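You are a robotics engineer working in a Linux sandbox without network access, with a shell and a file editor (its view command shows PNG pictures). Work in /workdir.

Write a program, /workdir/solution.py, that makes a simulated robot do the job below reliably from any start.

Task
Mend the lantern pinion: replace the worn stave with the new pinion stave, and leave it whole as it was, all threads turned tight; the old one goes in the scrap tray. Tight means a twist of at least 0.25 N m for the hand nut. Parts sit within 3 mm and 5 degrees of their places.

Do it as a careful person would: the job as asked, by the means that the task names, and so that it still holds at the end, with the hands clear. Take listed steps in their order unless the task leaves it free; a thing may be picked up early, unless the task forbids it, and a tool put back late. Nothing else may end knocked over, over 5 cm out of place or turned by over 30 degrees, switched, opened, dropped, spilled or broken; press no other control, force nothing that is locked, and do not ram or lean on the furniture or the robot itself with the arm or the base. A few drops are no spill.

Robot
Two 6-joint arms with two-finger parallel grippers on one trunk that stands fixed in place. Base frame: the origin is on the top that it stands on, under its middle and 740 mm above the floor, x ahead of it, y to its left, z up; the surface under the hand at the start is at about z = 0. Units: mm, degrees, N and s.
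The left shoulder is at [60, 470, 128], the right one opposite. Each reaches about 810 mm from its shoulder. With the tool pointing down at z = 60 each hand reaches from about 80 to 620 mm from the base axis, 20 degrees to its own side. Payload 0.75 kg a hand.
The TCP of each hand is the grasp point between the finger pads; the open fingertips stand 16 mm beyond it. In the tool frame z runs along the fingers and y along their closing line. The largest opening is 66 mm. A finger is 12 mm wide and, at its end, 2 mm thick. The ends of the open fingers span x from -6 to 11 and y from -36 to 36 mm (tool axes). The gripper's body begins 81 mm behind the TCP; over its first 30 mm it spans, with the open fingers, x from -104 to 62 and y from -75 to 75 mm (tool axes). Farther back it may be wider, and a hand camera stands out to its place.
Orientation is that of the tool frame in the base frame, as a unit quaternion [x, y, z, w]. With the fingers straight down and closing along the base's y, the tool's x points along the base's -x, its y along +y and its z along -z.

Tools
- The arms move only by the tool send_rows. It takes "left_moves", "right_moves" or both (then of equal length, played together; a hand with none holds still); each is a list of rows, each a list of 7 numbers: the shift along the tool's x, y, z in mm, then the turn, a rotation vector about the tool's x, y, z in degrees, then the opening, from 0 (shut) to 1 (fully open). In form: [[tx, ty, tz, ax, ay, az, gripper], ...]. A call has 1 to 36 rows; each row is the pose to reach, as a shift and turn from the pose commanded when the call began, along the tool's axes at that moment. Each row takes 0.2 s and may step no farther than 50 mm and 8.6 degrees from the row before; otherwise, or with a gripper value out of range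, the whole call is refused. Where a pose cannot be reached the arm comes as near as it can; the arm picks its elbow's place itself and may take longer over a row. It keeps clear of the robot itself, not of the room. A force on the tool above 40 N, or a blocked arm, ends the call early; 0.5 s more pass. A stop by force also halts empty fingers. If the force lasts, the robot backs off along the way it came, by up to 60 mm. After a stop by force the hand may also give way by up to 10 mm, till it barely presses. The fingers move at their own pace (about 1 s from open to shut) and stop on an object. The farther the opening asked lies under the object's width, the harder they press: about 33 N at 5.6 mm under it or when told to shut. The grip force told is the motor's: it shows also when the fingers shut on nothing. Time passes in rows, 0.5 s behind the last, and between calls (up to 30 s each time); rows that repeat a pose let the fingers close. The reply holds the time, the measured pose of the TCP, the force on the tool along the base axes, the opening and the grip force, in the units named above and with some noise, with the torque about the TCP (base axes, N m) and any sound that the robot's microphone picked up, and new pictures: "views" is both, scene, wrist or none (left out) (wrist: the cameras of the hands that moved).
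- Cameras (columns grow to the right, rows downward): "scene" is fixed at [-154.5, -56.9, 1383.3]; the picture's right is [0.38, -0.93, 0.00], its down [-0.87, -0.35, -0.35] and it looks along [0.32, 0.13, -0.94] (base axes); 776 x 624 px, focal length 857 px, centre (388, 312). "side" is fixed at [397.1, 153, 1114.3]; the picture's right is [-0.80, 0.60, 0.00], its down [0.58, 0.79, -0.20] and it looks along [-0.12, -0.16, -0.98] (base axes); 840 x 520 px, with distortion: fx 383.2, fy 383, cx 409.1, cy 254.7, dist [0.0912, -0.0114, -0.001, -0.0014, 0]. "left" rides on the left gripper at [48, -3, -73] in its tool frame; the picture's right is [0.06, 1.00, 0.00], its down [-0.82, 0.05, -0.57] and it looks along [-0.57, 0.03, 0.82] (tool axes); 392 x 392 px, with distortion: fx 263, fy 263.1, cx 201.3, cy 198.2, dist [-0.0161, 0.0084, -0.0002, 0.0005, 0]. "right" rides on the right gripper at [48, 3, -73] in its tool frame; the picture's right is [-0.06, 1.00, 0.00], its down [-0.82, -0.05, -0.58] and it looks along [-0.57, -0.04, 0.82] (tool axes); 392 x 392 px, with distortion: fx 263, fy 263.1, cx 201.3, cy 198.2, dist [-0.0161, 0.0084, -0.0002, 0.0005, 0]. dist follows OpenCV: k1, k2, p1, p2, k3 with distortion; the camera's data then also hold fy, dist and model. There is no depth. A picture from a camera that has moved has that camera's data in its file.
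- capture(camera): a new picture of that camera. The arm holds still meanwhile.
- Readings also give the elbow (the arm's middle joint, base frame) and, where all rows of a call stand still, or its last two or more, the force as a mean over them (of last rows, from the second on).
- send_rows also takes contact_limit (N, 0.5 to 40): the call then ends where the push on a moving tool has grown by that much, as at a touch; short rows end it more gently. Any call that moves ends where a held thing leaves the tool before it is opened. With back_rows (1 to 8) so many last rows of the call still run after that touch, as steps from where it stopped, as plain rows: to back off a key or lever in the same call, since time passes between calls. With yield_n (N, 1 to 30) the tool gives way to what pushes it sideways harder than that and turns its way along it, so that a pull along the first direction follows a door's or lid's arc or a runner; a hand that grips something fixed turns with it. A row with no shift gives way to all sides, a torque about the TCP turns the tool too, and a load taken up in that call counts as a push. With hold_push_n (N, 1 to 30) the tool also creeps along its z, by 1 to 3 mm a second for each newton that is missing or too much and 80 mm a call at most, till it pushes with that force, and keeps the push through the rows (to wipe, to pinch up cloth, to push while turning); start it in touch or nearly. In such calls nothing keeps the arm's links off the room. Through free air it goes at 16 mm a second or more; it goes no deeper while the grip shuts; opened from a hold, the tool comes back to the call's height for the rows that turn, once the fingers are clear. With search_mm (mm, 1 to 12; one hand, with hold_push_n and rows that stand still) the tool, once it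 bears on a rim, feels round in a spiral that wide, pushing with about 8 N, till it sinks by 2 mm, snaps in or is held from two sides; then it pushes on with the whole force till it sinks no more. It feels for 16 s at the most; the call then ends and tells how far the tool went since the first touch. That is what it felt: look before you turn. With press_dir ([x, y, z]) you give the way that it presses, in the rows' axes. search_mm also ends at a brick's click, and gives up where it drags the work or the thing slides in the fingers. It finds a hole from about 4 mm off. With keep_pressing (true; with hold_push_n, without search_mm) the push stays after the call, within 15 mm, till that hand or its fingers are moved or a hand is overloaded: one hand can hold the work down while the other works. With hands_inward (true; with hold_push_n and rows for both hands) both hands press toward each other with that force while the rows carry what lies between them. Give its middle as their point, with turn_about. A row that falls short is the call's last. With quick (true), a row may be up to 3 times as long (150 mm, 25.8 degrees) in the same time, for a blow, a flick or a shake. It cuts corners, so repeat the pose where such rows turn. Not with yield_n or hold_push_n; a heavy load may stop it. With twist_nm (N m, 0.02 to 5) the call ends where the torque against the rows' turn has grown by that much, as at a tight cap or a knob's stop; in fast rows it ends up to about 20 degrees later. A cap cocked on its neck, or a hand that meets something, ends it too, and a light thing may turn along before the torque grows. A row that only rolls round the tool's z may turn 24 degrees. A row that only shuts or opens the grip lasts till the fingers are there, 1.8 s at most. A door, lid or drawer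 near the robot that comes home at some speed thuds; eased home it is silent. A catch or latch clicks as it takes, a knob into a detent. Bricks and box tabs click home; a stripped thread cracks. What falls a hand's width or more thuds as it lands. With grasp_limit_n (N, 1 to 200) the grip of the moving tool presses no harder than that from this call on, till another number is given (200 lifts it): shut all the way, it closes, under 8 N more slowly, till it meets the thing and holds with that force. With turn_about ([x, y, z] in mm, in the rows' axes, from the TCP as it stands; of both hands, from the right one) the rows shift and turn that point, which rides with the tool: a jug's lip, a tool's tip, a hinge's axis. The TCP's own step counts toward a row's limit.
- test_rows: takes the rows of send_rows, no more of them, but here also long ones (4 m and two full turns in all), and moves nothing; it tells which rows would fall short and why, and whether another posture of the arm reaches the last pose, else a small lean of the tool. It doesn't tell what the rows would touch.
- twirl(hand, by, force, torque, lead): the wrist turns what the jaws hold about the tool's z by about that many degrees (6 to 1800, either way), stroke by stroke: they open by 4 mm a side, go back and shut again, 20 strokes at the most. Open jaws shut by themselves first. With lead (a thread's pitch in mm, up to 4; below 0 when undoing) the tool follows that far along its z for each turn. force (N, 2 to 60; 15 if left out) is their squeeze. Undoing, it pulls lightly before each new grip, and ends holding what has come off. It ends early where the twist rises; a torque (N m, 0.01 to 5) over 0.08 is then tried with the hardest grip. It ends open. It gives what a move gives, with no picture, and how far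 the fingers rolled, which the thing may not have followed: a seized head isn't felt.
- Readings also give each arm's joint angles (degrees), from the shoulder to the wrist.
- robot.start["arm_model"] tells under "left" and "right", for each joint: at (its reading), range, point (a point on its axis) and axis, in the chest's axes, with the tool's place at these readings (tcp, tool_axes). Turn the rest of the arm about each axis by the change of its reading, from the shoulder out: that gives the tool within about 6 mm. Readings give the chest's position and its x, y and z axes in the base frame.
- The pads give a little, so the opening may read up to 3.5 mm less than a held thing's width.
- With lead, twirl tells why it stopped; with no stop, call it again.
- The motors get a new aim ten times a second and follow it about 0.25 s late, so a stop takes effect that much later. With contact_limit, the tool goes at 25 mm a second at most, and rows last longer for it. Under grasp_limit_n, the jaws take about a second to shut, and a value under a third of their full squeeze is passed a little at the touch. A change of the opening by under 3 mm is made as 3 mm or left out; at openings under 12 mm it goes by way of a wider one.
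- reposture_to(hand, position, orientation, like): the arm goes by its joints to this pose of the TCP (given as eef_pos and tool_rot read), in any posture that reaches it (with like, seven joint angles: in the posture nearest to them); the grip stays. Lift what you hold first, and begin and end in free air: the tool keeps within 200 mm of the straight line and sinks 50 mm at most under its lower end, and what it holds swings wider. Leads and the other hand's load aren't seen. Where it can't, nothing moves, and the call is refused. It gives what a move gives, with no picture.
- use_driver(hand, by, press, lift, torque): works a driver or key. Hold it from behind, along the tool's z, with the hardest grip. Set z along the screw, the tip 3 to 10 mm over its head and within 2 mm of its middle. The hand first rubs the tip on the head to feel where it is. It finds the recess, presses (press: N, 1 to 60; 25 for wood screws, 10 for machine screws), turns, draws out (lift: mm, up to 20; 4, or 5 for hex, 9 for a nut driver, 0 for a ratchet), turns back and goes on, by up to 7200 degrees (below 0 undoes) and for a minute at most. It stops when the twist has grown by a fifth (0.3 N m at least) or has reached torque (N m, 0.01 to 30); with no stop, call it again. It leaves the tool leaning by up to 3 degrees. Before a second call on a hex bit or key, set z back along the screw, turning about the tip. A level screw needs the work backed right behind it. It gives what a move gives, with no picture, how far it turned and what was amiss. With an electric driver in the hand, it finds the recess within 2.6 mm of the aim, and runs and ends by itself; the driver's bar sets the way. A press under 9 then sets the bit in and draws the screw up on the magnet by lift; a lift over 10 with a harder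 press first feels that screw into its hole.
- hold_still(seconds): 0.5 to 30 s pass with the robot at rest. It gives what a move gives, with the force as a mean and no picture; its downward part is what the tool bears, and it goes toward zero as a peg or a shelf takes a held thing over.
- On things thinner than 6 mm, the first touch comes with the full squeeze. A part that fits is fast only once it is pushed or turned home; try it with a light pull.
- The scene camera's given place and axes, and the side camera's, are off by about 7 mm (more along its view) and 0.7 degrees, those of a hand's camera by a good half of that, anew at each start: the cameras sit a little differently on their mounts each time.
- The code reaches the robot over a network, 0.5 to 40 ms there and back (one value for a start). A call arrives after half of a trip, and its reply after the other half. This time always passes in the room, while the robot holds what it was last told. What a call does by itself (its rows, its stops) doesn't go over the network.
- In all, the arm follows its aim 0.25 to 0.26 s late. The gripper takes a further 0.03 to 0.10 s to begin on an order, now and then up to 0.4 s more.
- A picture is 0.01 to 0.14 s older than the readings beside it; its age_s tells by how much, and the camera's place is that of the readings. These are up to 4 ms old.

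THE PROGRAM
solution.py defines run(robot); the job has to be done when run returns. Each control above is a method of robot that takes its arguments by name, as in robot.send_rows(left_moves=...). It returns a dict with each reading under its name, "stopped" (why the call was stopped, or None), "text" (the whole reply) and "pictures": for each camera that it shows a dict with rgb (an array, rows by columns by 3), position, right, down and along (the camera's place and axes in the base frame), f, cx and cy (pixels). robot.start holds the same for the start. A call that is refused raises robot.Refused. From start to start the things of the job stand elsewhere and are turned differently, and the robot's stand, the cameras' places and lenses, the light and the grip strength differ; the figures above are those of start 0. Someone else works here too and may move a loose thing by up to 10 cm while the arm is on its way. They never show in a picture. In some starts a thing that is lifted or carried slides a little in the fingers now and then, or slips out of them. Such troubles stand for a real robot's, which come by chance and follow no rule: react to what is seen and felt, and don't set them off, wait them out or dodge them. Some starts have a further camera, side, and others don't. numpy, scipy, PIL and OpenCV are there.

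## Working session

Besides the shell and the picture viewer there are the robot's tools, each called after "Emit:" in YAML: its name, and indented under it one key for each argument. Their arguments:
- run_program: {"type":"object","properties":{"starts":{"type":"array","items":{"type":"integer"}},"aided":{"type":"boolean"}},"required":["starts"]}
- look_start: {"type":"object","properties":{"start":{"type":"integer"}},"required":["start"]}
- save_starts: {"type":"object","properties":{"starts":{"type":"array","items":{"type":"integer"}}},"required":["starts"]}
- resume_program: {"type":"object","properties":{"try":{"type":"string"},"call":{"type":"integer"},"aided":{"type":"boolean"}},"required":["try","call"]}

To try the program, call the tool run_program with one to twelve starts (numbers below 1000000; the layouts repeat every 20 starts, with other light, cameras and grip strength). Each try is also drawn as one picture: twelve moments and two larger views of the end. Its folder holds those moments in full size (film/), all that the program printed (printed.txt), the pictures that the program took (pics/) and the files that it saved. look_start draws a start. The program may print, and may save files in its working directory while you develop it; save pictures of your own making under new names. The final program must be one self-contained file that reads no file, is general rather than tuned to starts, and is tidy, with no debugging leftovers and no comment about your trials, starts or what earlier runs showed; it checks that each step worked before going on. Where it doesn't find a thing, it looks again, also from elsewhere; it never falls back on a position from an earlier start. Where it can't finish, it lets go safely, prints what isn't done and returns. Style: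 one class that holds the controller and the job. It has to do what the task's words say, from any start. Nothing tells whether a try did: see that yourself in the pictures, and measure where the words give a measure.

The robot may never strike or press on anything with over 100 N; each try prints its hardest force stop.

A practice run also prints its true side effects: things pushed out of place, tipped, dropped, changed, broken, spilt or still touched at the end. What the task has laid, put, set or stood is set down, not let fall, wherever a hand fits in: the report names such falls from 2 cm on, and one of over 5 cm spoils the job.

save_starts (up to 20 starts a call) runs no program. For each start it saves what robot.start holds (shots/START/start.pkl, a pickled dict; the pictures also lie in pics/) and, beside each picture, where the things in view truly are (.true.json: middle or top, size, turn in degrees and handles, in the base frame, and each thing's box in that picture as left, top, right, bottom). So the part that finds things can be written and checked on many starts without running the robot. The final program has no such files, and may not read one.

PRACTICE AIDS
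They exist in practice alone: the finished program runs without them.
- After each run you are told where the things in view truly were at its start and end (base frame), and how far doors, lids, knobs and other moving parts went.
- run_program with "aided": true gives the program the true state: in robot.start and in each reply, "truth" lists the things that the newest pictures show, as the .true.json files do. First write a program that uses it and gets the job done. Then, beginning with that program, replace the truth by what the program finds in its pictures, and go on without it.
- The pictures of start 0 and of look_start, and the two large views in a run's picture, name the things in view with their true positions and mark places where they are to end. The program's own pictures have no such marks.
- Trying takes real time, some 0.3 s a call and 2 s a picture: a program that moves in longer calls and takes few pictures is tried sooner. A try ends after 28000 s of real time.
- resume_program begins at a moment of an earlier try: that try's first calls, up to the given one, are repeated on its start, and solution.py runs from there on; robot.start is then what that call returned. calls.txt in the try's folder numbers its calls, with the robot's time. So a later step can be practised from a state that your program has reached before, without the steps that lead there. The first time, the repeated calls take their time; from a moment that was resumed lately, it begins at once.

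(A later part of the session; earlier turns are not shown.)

View /workdir/runs/002_start0/film.png

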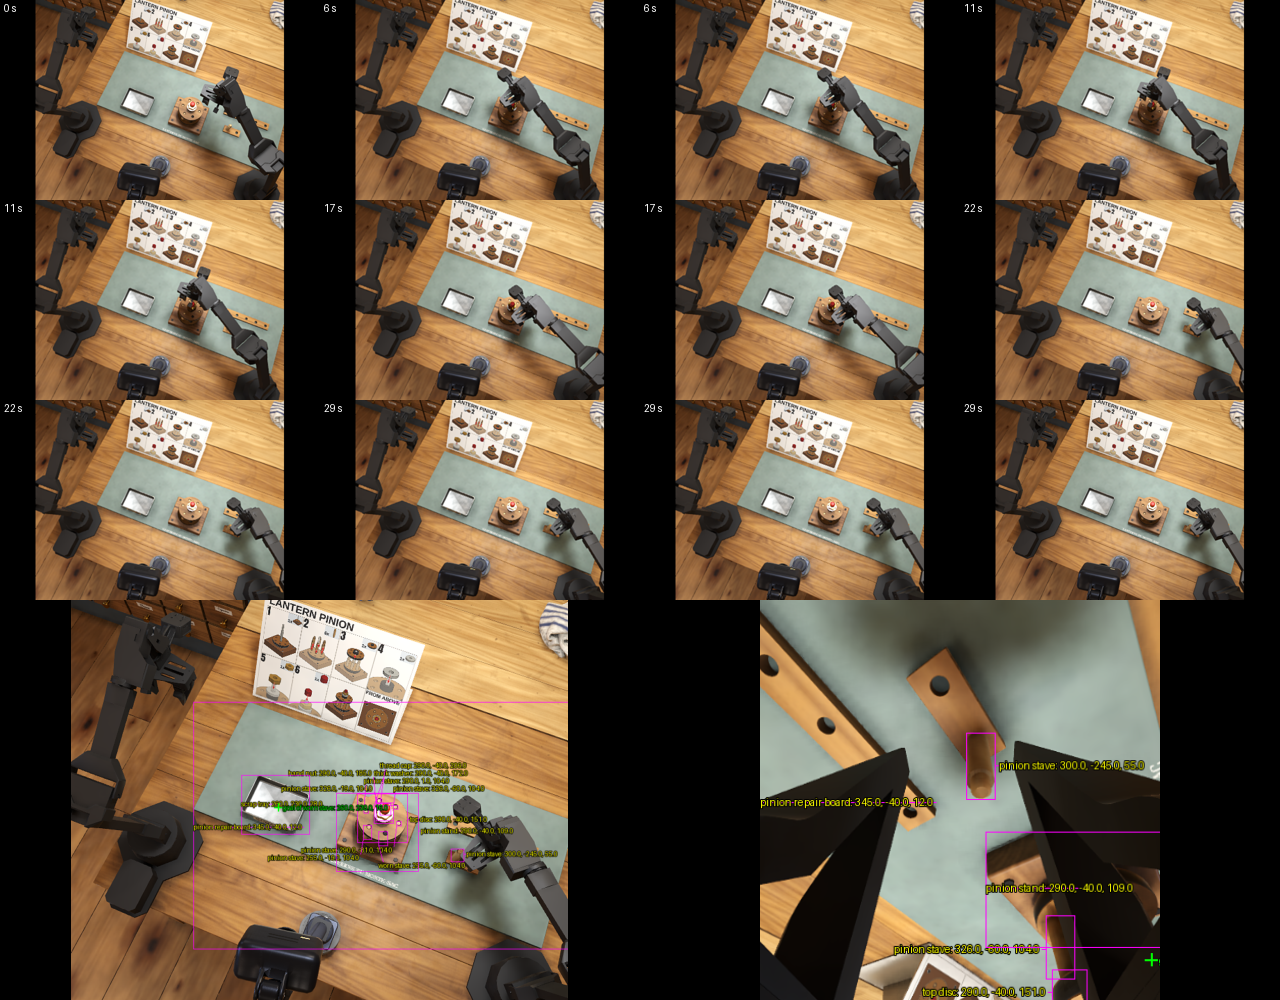

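```bash
cd /workdir; cat > montage.py <<'EOF'
import sys,glob
from PIL import Image, ImageDraw
def montage(files,out,cols=4,scale=1.0):
    ims=[Image.open(f).convert('RGB') for f in files]
    w=int(max(i.width for i in ims)*scale); h=int(max(i.height for i in ims)*scale)
    rows=(len(ims)+cols-1)//cols
    W=Image.new('RGB',(w*cols,h*rows))
    for k,(im,f) in enumerate(zip(ims,files)):
        im=im.resize((int(im.width*scale),int(im.height*scale)),Image.LANCZOS)
        ImageDraw.Draw(im).text((3,3),f.split('/')[-1],fill=(255,255,0))
        W.paste(im,((k%cols)*w,(k//cols)*h))
    W.save(out)
if __name__=='__main__':
    montage(sys.argv[4:],sys.argv[1],int(sys.argv[2]),float(sys.argv[3]))
EOF
python3 montage.py view/m.png 4 1.25 runs/002_start0/pics/0*_right.png; cat runs/002_start0/pics/011_right.json
```

```text
{"position": [263.9, -79.4, 323.3], "right": [-0.8354, 0.5496, -0.0037], "down": [0.4479, 0.6846, 0.575], "along": [0.3186, 0.4787, -0.8182], "f": 263.0, "cx": 201.3, "cy": 198.2, "fy": 263.1, "dist": [-0.0161, 0.0084, -0.0002, 0.0005, 0], "model": "radial", "age_s": 0.089}
```

View /workdir/view/m.png

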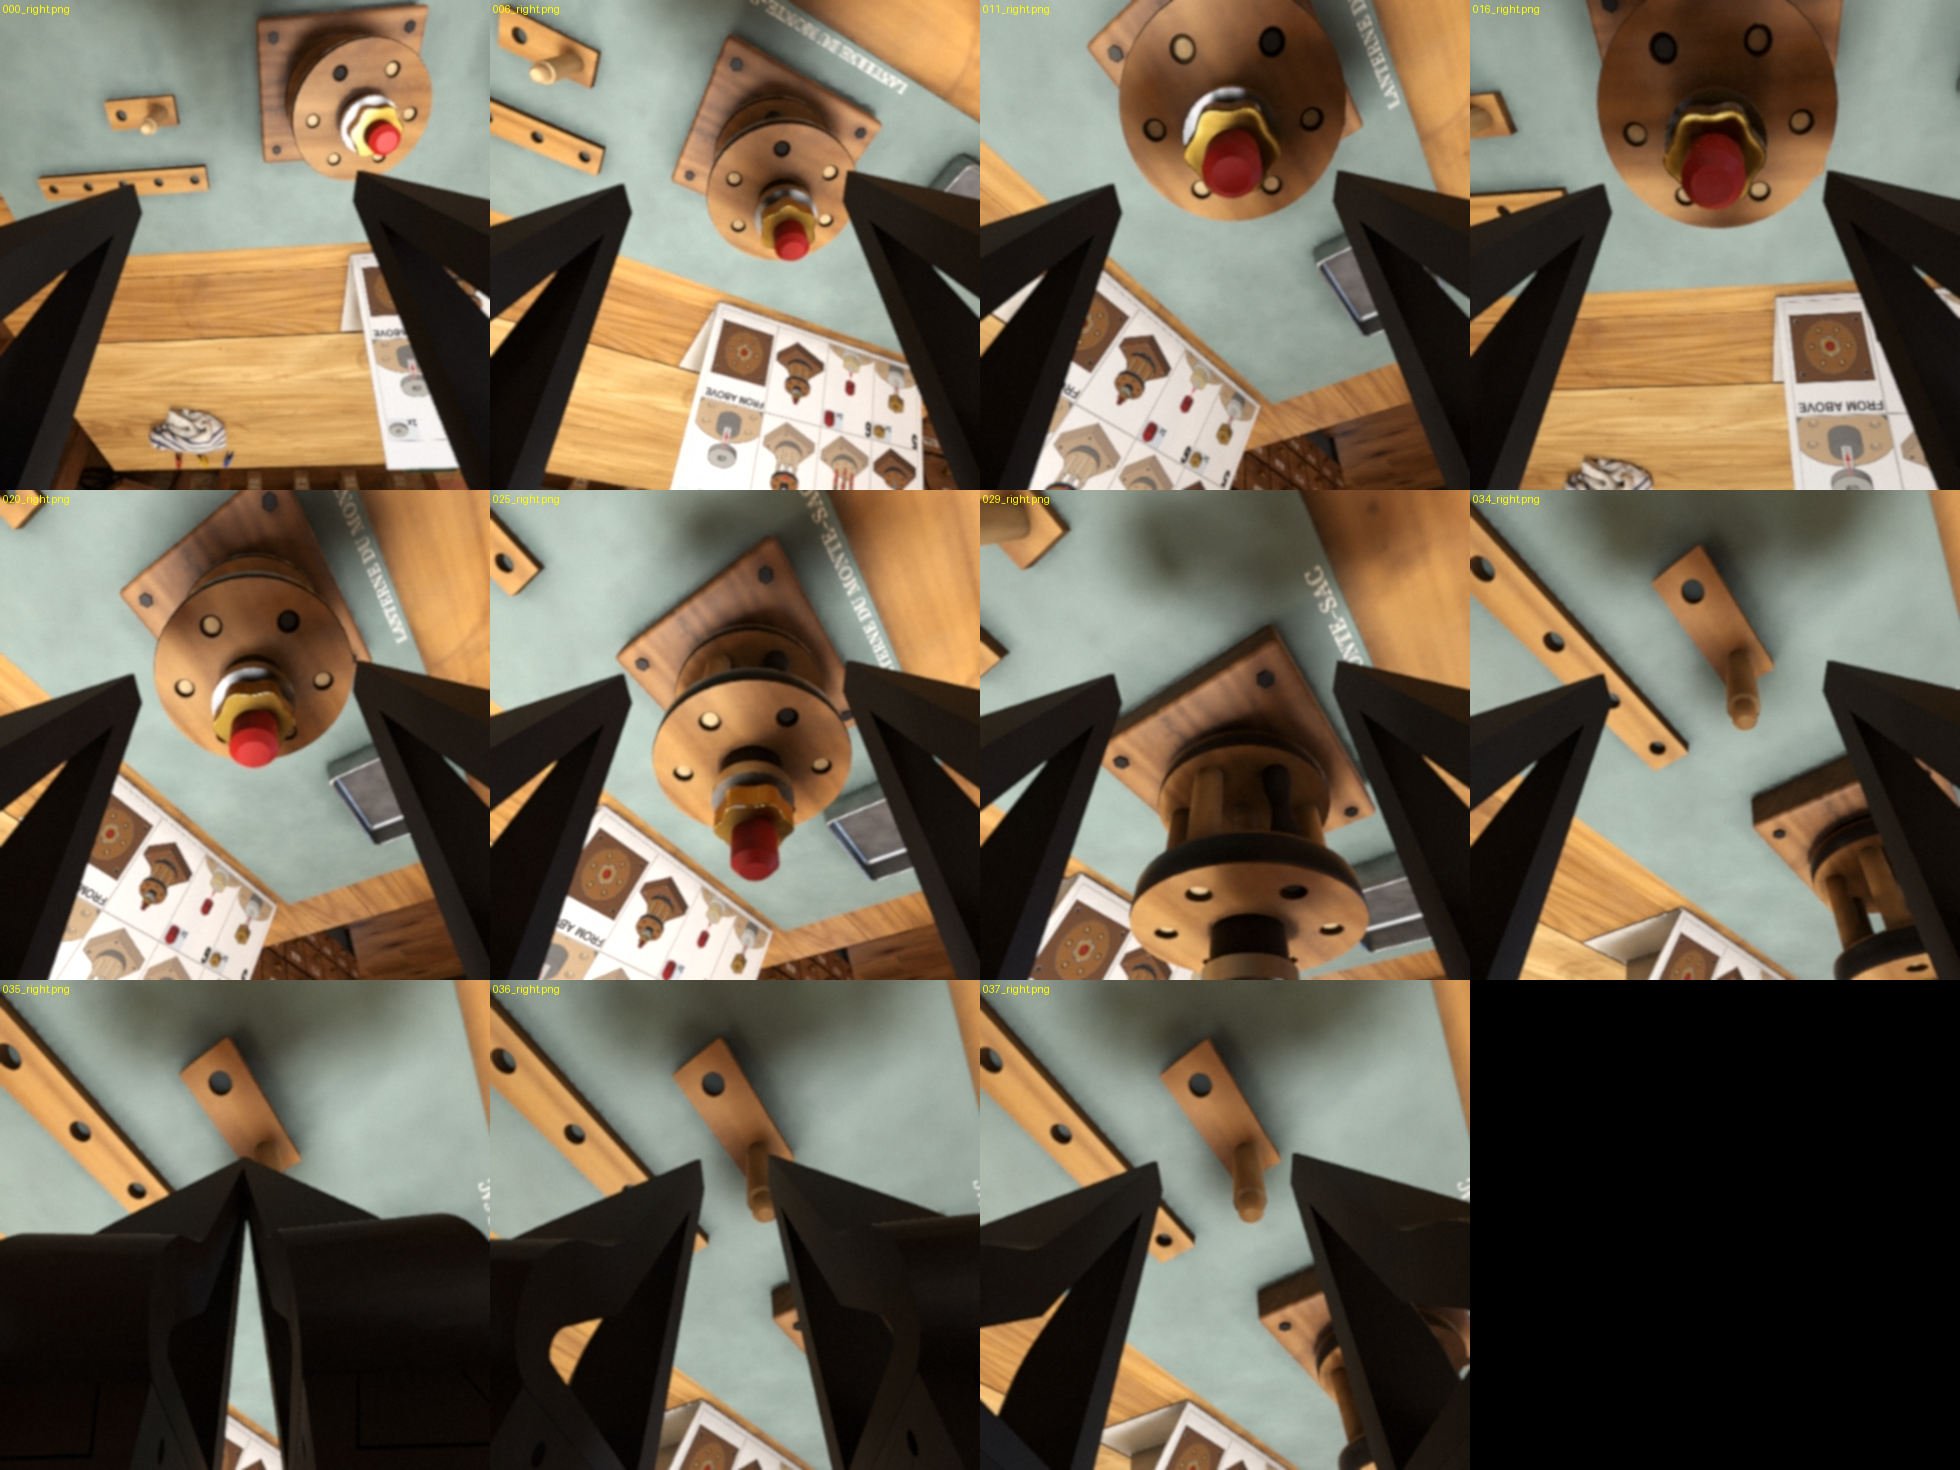

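```bash
cd /workdir; cat > solution.py <<'EOF'
import numpy as np, pickle, os, sys, time
from scipy.spatial.transform import Rotation as Rot

def run(robot):
    log=[]
    st={'r':robot.start}
    h='right'
    def pose():
        r=st['r']; return np.array(r[h+'_eef_pos']), Rot.from_quat(r[h+'_tool_rot'])
    cmd=list(pose())
    def goto(p,R,g=1.0,step=25,tag=''):
        p0,R0=cmd
        d=R0.inv().apply(np.array(p)-p0); w=np.degrees((R0.inv()*R).as_rotvec())
        n=int(max(1,np.ceil(np.linalg.norm(d)/step),np.ceil(np.linalg.norm(w)/7)))
        rows=[[*(d*k/n),*(w*k/n),g] for k in range(1,n+1)]
        r=robot.send_rows(**{h+'_moves':[[float(x) for x in q] for q in rows]},views='none')
        st['r']=r; cmd[:]=[np.array(p,float),R]
        log.append((tag,np.array(p,float),R.as_quat(),{k:v for k,v in r.items() if k not in('truth','text','pictures')}))
        return r
    down=Rot.from_quat([0,1,0,0])
    def D(yaw): return Rot.from_euler('z',yaw,degrees=True)*down
    P=np.array([270,-90,260.]); R=D(60)
    goto(P,R)
    for k in range(3):
        r=robot.hold_still(seconds=2); log.append(('hold',P,R.as_quat(),{k:v for k,v in r.items() if k not in('truth','text','pictures')}))
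    rad=np.array([210,380,0.]); rad/=np.linalg.norm(rad); tan=np.array([-rad[1],rad[0],0]); up=np.array([0,0,1.])
    seq=list(np.arange(1,11))+list(np.arange(9,-11,-1))+list(np.arange(-9,1))
    for name,d in [('rad',rad),('tan',tan),('up',up)]:
        for s in seq: goto(P+d*s,R,tag=name)
    for name,d in [('rrad',rad),('rtan',tan),('rup',up)]:
        for s in seq: goto(P,Rot.from_rotvec(np.radians(0.3*s)*d)*R,tag=name)
    pickle.dump(log,open('log.pkl','wb'))
EOF
```

```text
(no output)
```

Emit:
run_program:
  starts: [0,1]

```text
start 0: the program ran to its end; ended at 182 s after 244 calls; force stops 0; side effects: none; picture: runs/003_start0/film.png
truly, at the start (base frame, mm): pinion stave middle [300.0, -245.0, 55.0], turned -90.0 degrees; pinion stave middle [290.0, -81.0, 104.0], turned -90.0 degrees; pinion stave middle [326.0, -60.0, 104.0], turned -90.0 degrees; pinion stave middle [326.0, -19.0, 104.0], turned -90.0 degrees; pinion stave middle [290.0, 1.0, 104.0], turned -90.0 degrees; pinion stave middle [255.0, -19.0, 104.0], turned -90.0 degrees; top disc middle [290.0, -40.0, 151.0], turned -90.0 degrees; thick washer middle [290.0, -40.0, 172.0], turned -90.0 degrees; hand nut middle [290.0, -40.0, 185.0], turned -90.0 degrees; thread cap middle [290.0, -40.0, 206.0], turned -90.0 degrees; worn stave middle [255.0, -60.0, 104.0], turned -90.0 degrees; scrap tray top [260.0, 230.0, 16.0], turned -90.0 degrees; pinion stand middle [290.0, -40.0, 109.0], turned -90.0 degrees; pinion repair board middle [345.0, -40.0, 12.0], turned -90.0 degrees; scrap tray middle [260.0, 230.0, 28.0], turned -90.0 degrees
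truly, at the end (base frame, mm): pinion stave middle [300.0, -245.0, 55.0], turned -90.0 degrees; pinion stave middle [290.0, -81.0, 104.0], turned -90.0 degrees; pinion stave middle [326.0, -60.0, 104.0], turned -90.0 degrees; pinion stave middle [326.0, -19.0, 104.0], turned -90.0 degrees; pinion stave middle [290.0, 1.0, 104.0], turned -90.0 degrees; pinion stave middle [255.0, -19.0, 104.0], turned -90.0 degrees; top disc middle [290.0, -40.0, 151.0], turned -90.0 degrees; thick washer middle [290.0, -40.0, 172.0], turned -90.0 degrees; hand nut middle [290.0, -40.0, 185.0], turned -90.0 degrees; thread cap middle [290.0, -40.0, 206.0], turned -90.0 degrees; worn stave middle [255.0, -60.0, 104.0], turned -90.0 degrees; scrap tray top [260.0, 230.0, 16.0], turned -90.0 degrees; pinion stand middle [290.0, -40.0, 109.0], turned -90.0 degrees; pinion repair board middle [345.0, -40.0, 12.0], turned -90.0 degrees; scrap tray middle [260.0, 230.0, 28.0], turned -90.0 degrees

start 1: the program ran to its end; ended at 188 s after 244 calls; force stops 0; side effects: none; picture: runs/003_start1/film.png
truly, at the start (base frame, mm): pinion stave middle [300.0, -245.0, 55.0], turned -90.0 degrees; pinion stave middle [290.0, -81.0, 104.0], turned -90.0 degrees; pinion stave middle [326.0, -61.0, 104.0], turned -90.0 degrees; pinion stave middle [326.0, -20.0, 104.0], turned -90.0 degrees; pinion stave middle [290.0, 1.0, 104.0], turned -90.0 degrees; pinion stave middle [254.0, -20.0, 104.0], turned -90.0 degrees; top disc middle [290.0, -40.0, 151.0], turned -90.0 degrees; thick washer middle [290.0, -40.0, 172.0], turned -90.0 degrees; hand nut middle [290.0, -40.0, 185.0], turned -90.0 degrees; thread cap middle [290.0, -40.0, 206.0], turned -90.0 degrees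; worn stave middle [254.0, -61.0, 104.0], turned -90.0 degrees; scrap tray top [260.0, 230.0, 16.0], turned -90.0 degrees; scrap tray middle [260.0, 230.0, 28.0], turned -90.0 degrees
truly, at the end (base frame, mm): pinion stave middle [300.0, -245.0, 55.0], turned -90.0 degrees; pinion stave middle [290.0, -81.0, 104.0], turned -90.0 degrees; pinion stave middle [326.0, -61.0, 104.0], turned -90.0 degrees; pinion stave middle [326.0, -20.0, 104.0], turned -90.0 degrees; pinion stave middle [290.0, 1.0, 104.0], turned -90.0 degrees; pinion stave middle [254.0, -20.0, 104.0], turned -90.0 degrees; top disc middle [290.0, -40.0, 151.0], turned -90.0 degrees; thick washer middle [290.0, -40.0, 172.0], turned -90.0 degrees; hand nut middle [290.0, -40.0, 185.0], turned -90.0 degrees; thread cap middle [290.0, -40.0, 206.0], turned -90.0 degrees; worn stave middle [254.0, -61.0, 104.0], turned -90.0 degrees; scrap tray top [260.0, 230.0, 16.0], turned -90.0 degrees; pinion stand middle [290.0, -40.0, 109.0], turned -90.0 degrees; pinion repair board middle [345.0, -40.0, 12.0], turned -90.0 degrees; scrap tray middle [260.0, 230.0, 28.0], turned -90.0 degrees; yellow gift box front wall middle [92.0, -40.0, -108.0], turned to -0.0 degrees (shut 90.0, open 0.0)
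truly, parts that move: yellow gift box front wall turns from 90 (shut) to 0 (open) degrees: -0 at the start, -0 to -0 on the way, -0 at the end
```

```bash
ls /workdir/runs
```

```text
002_start0
003_start0
003_start1
```

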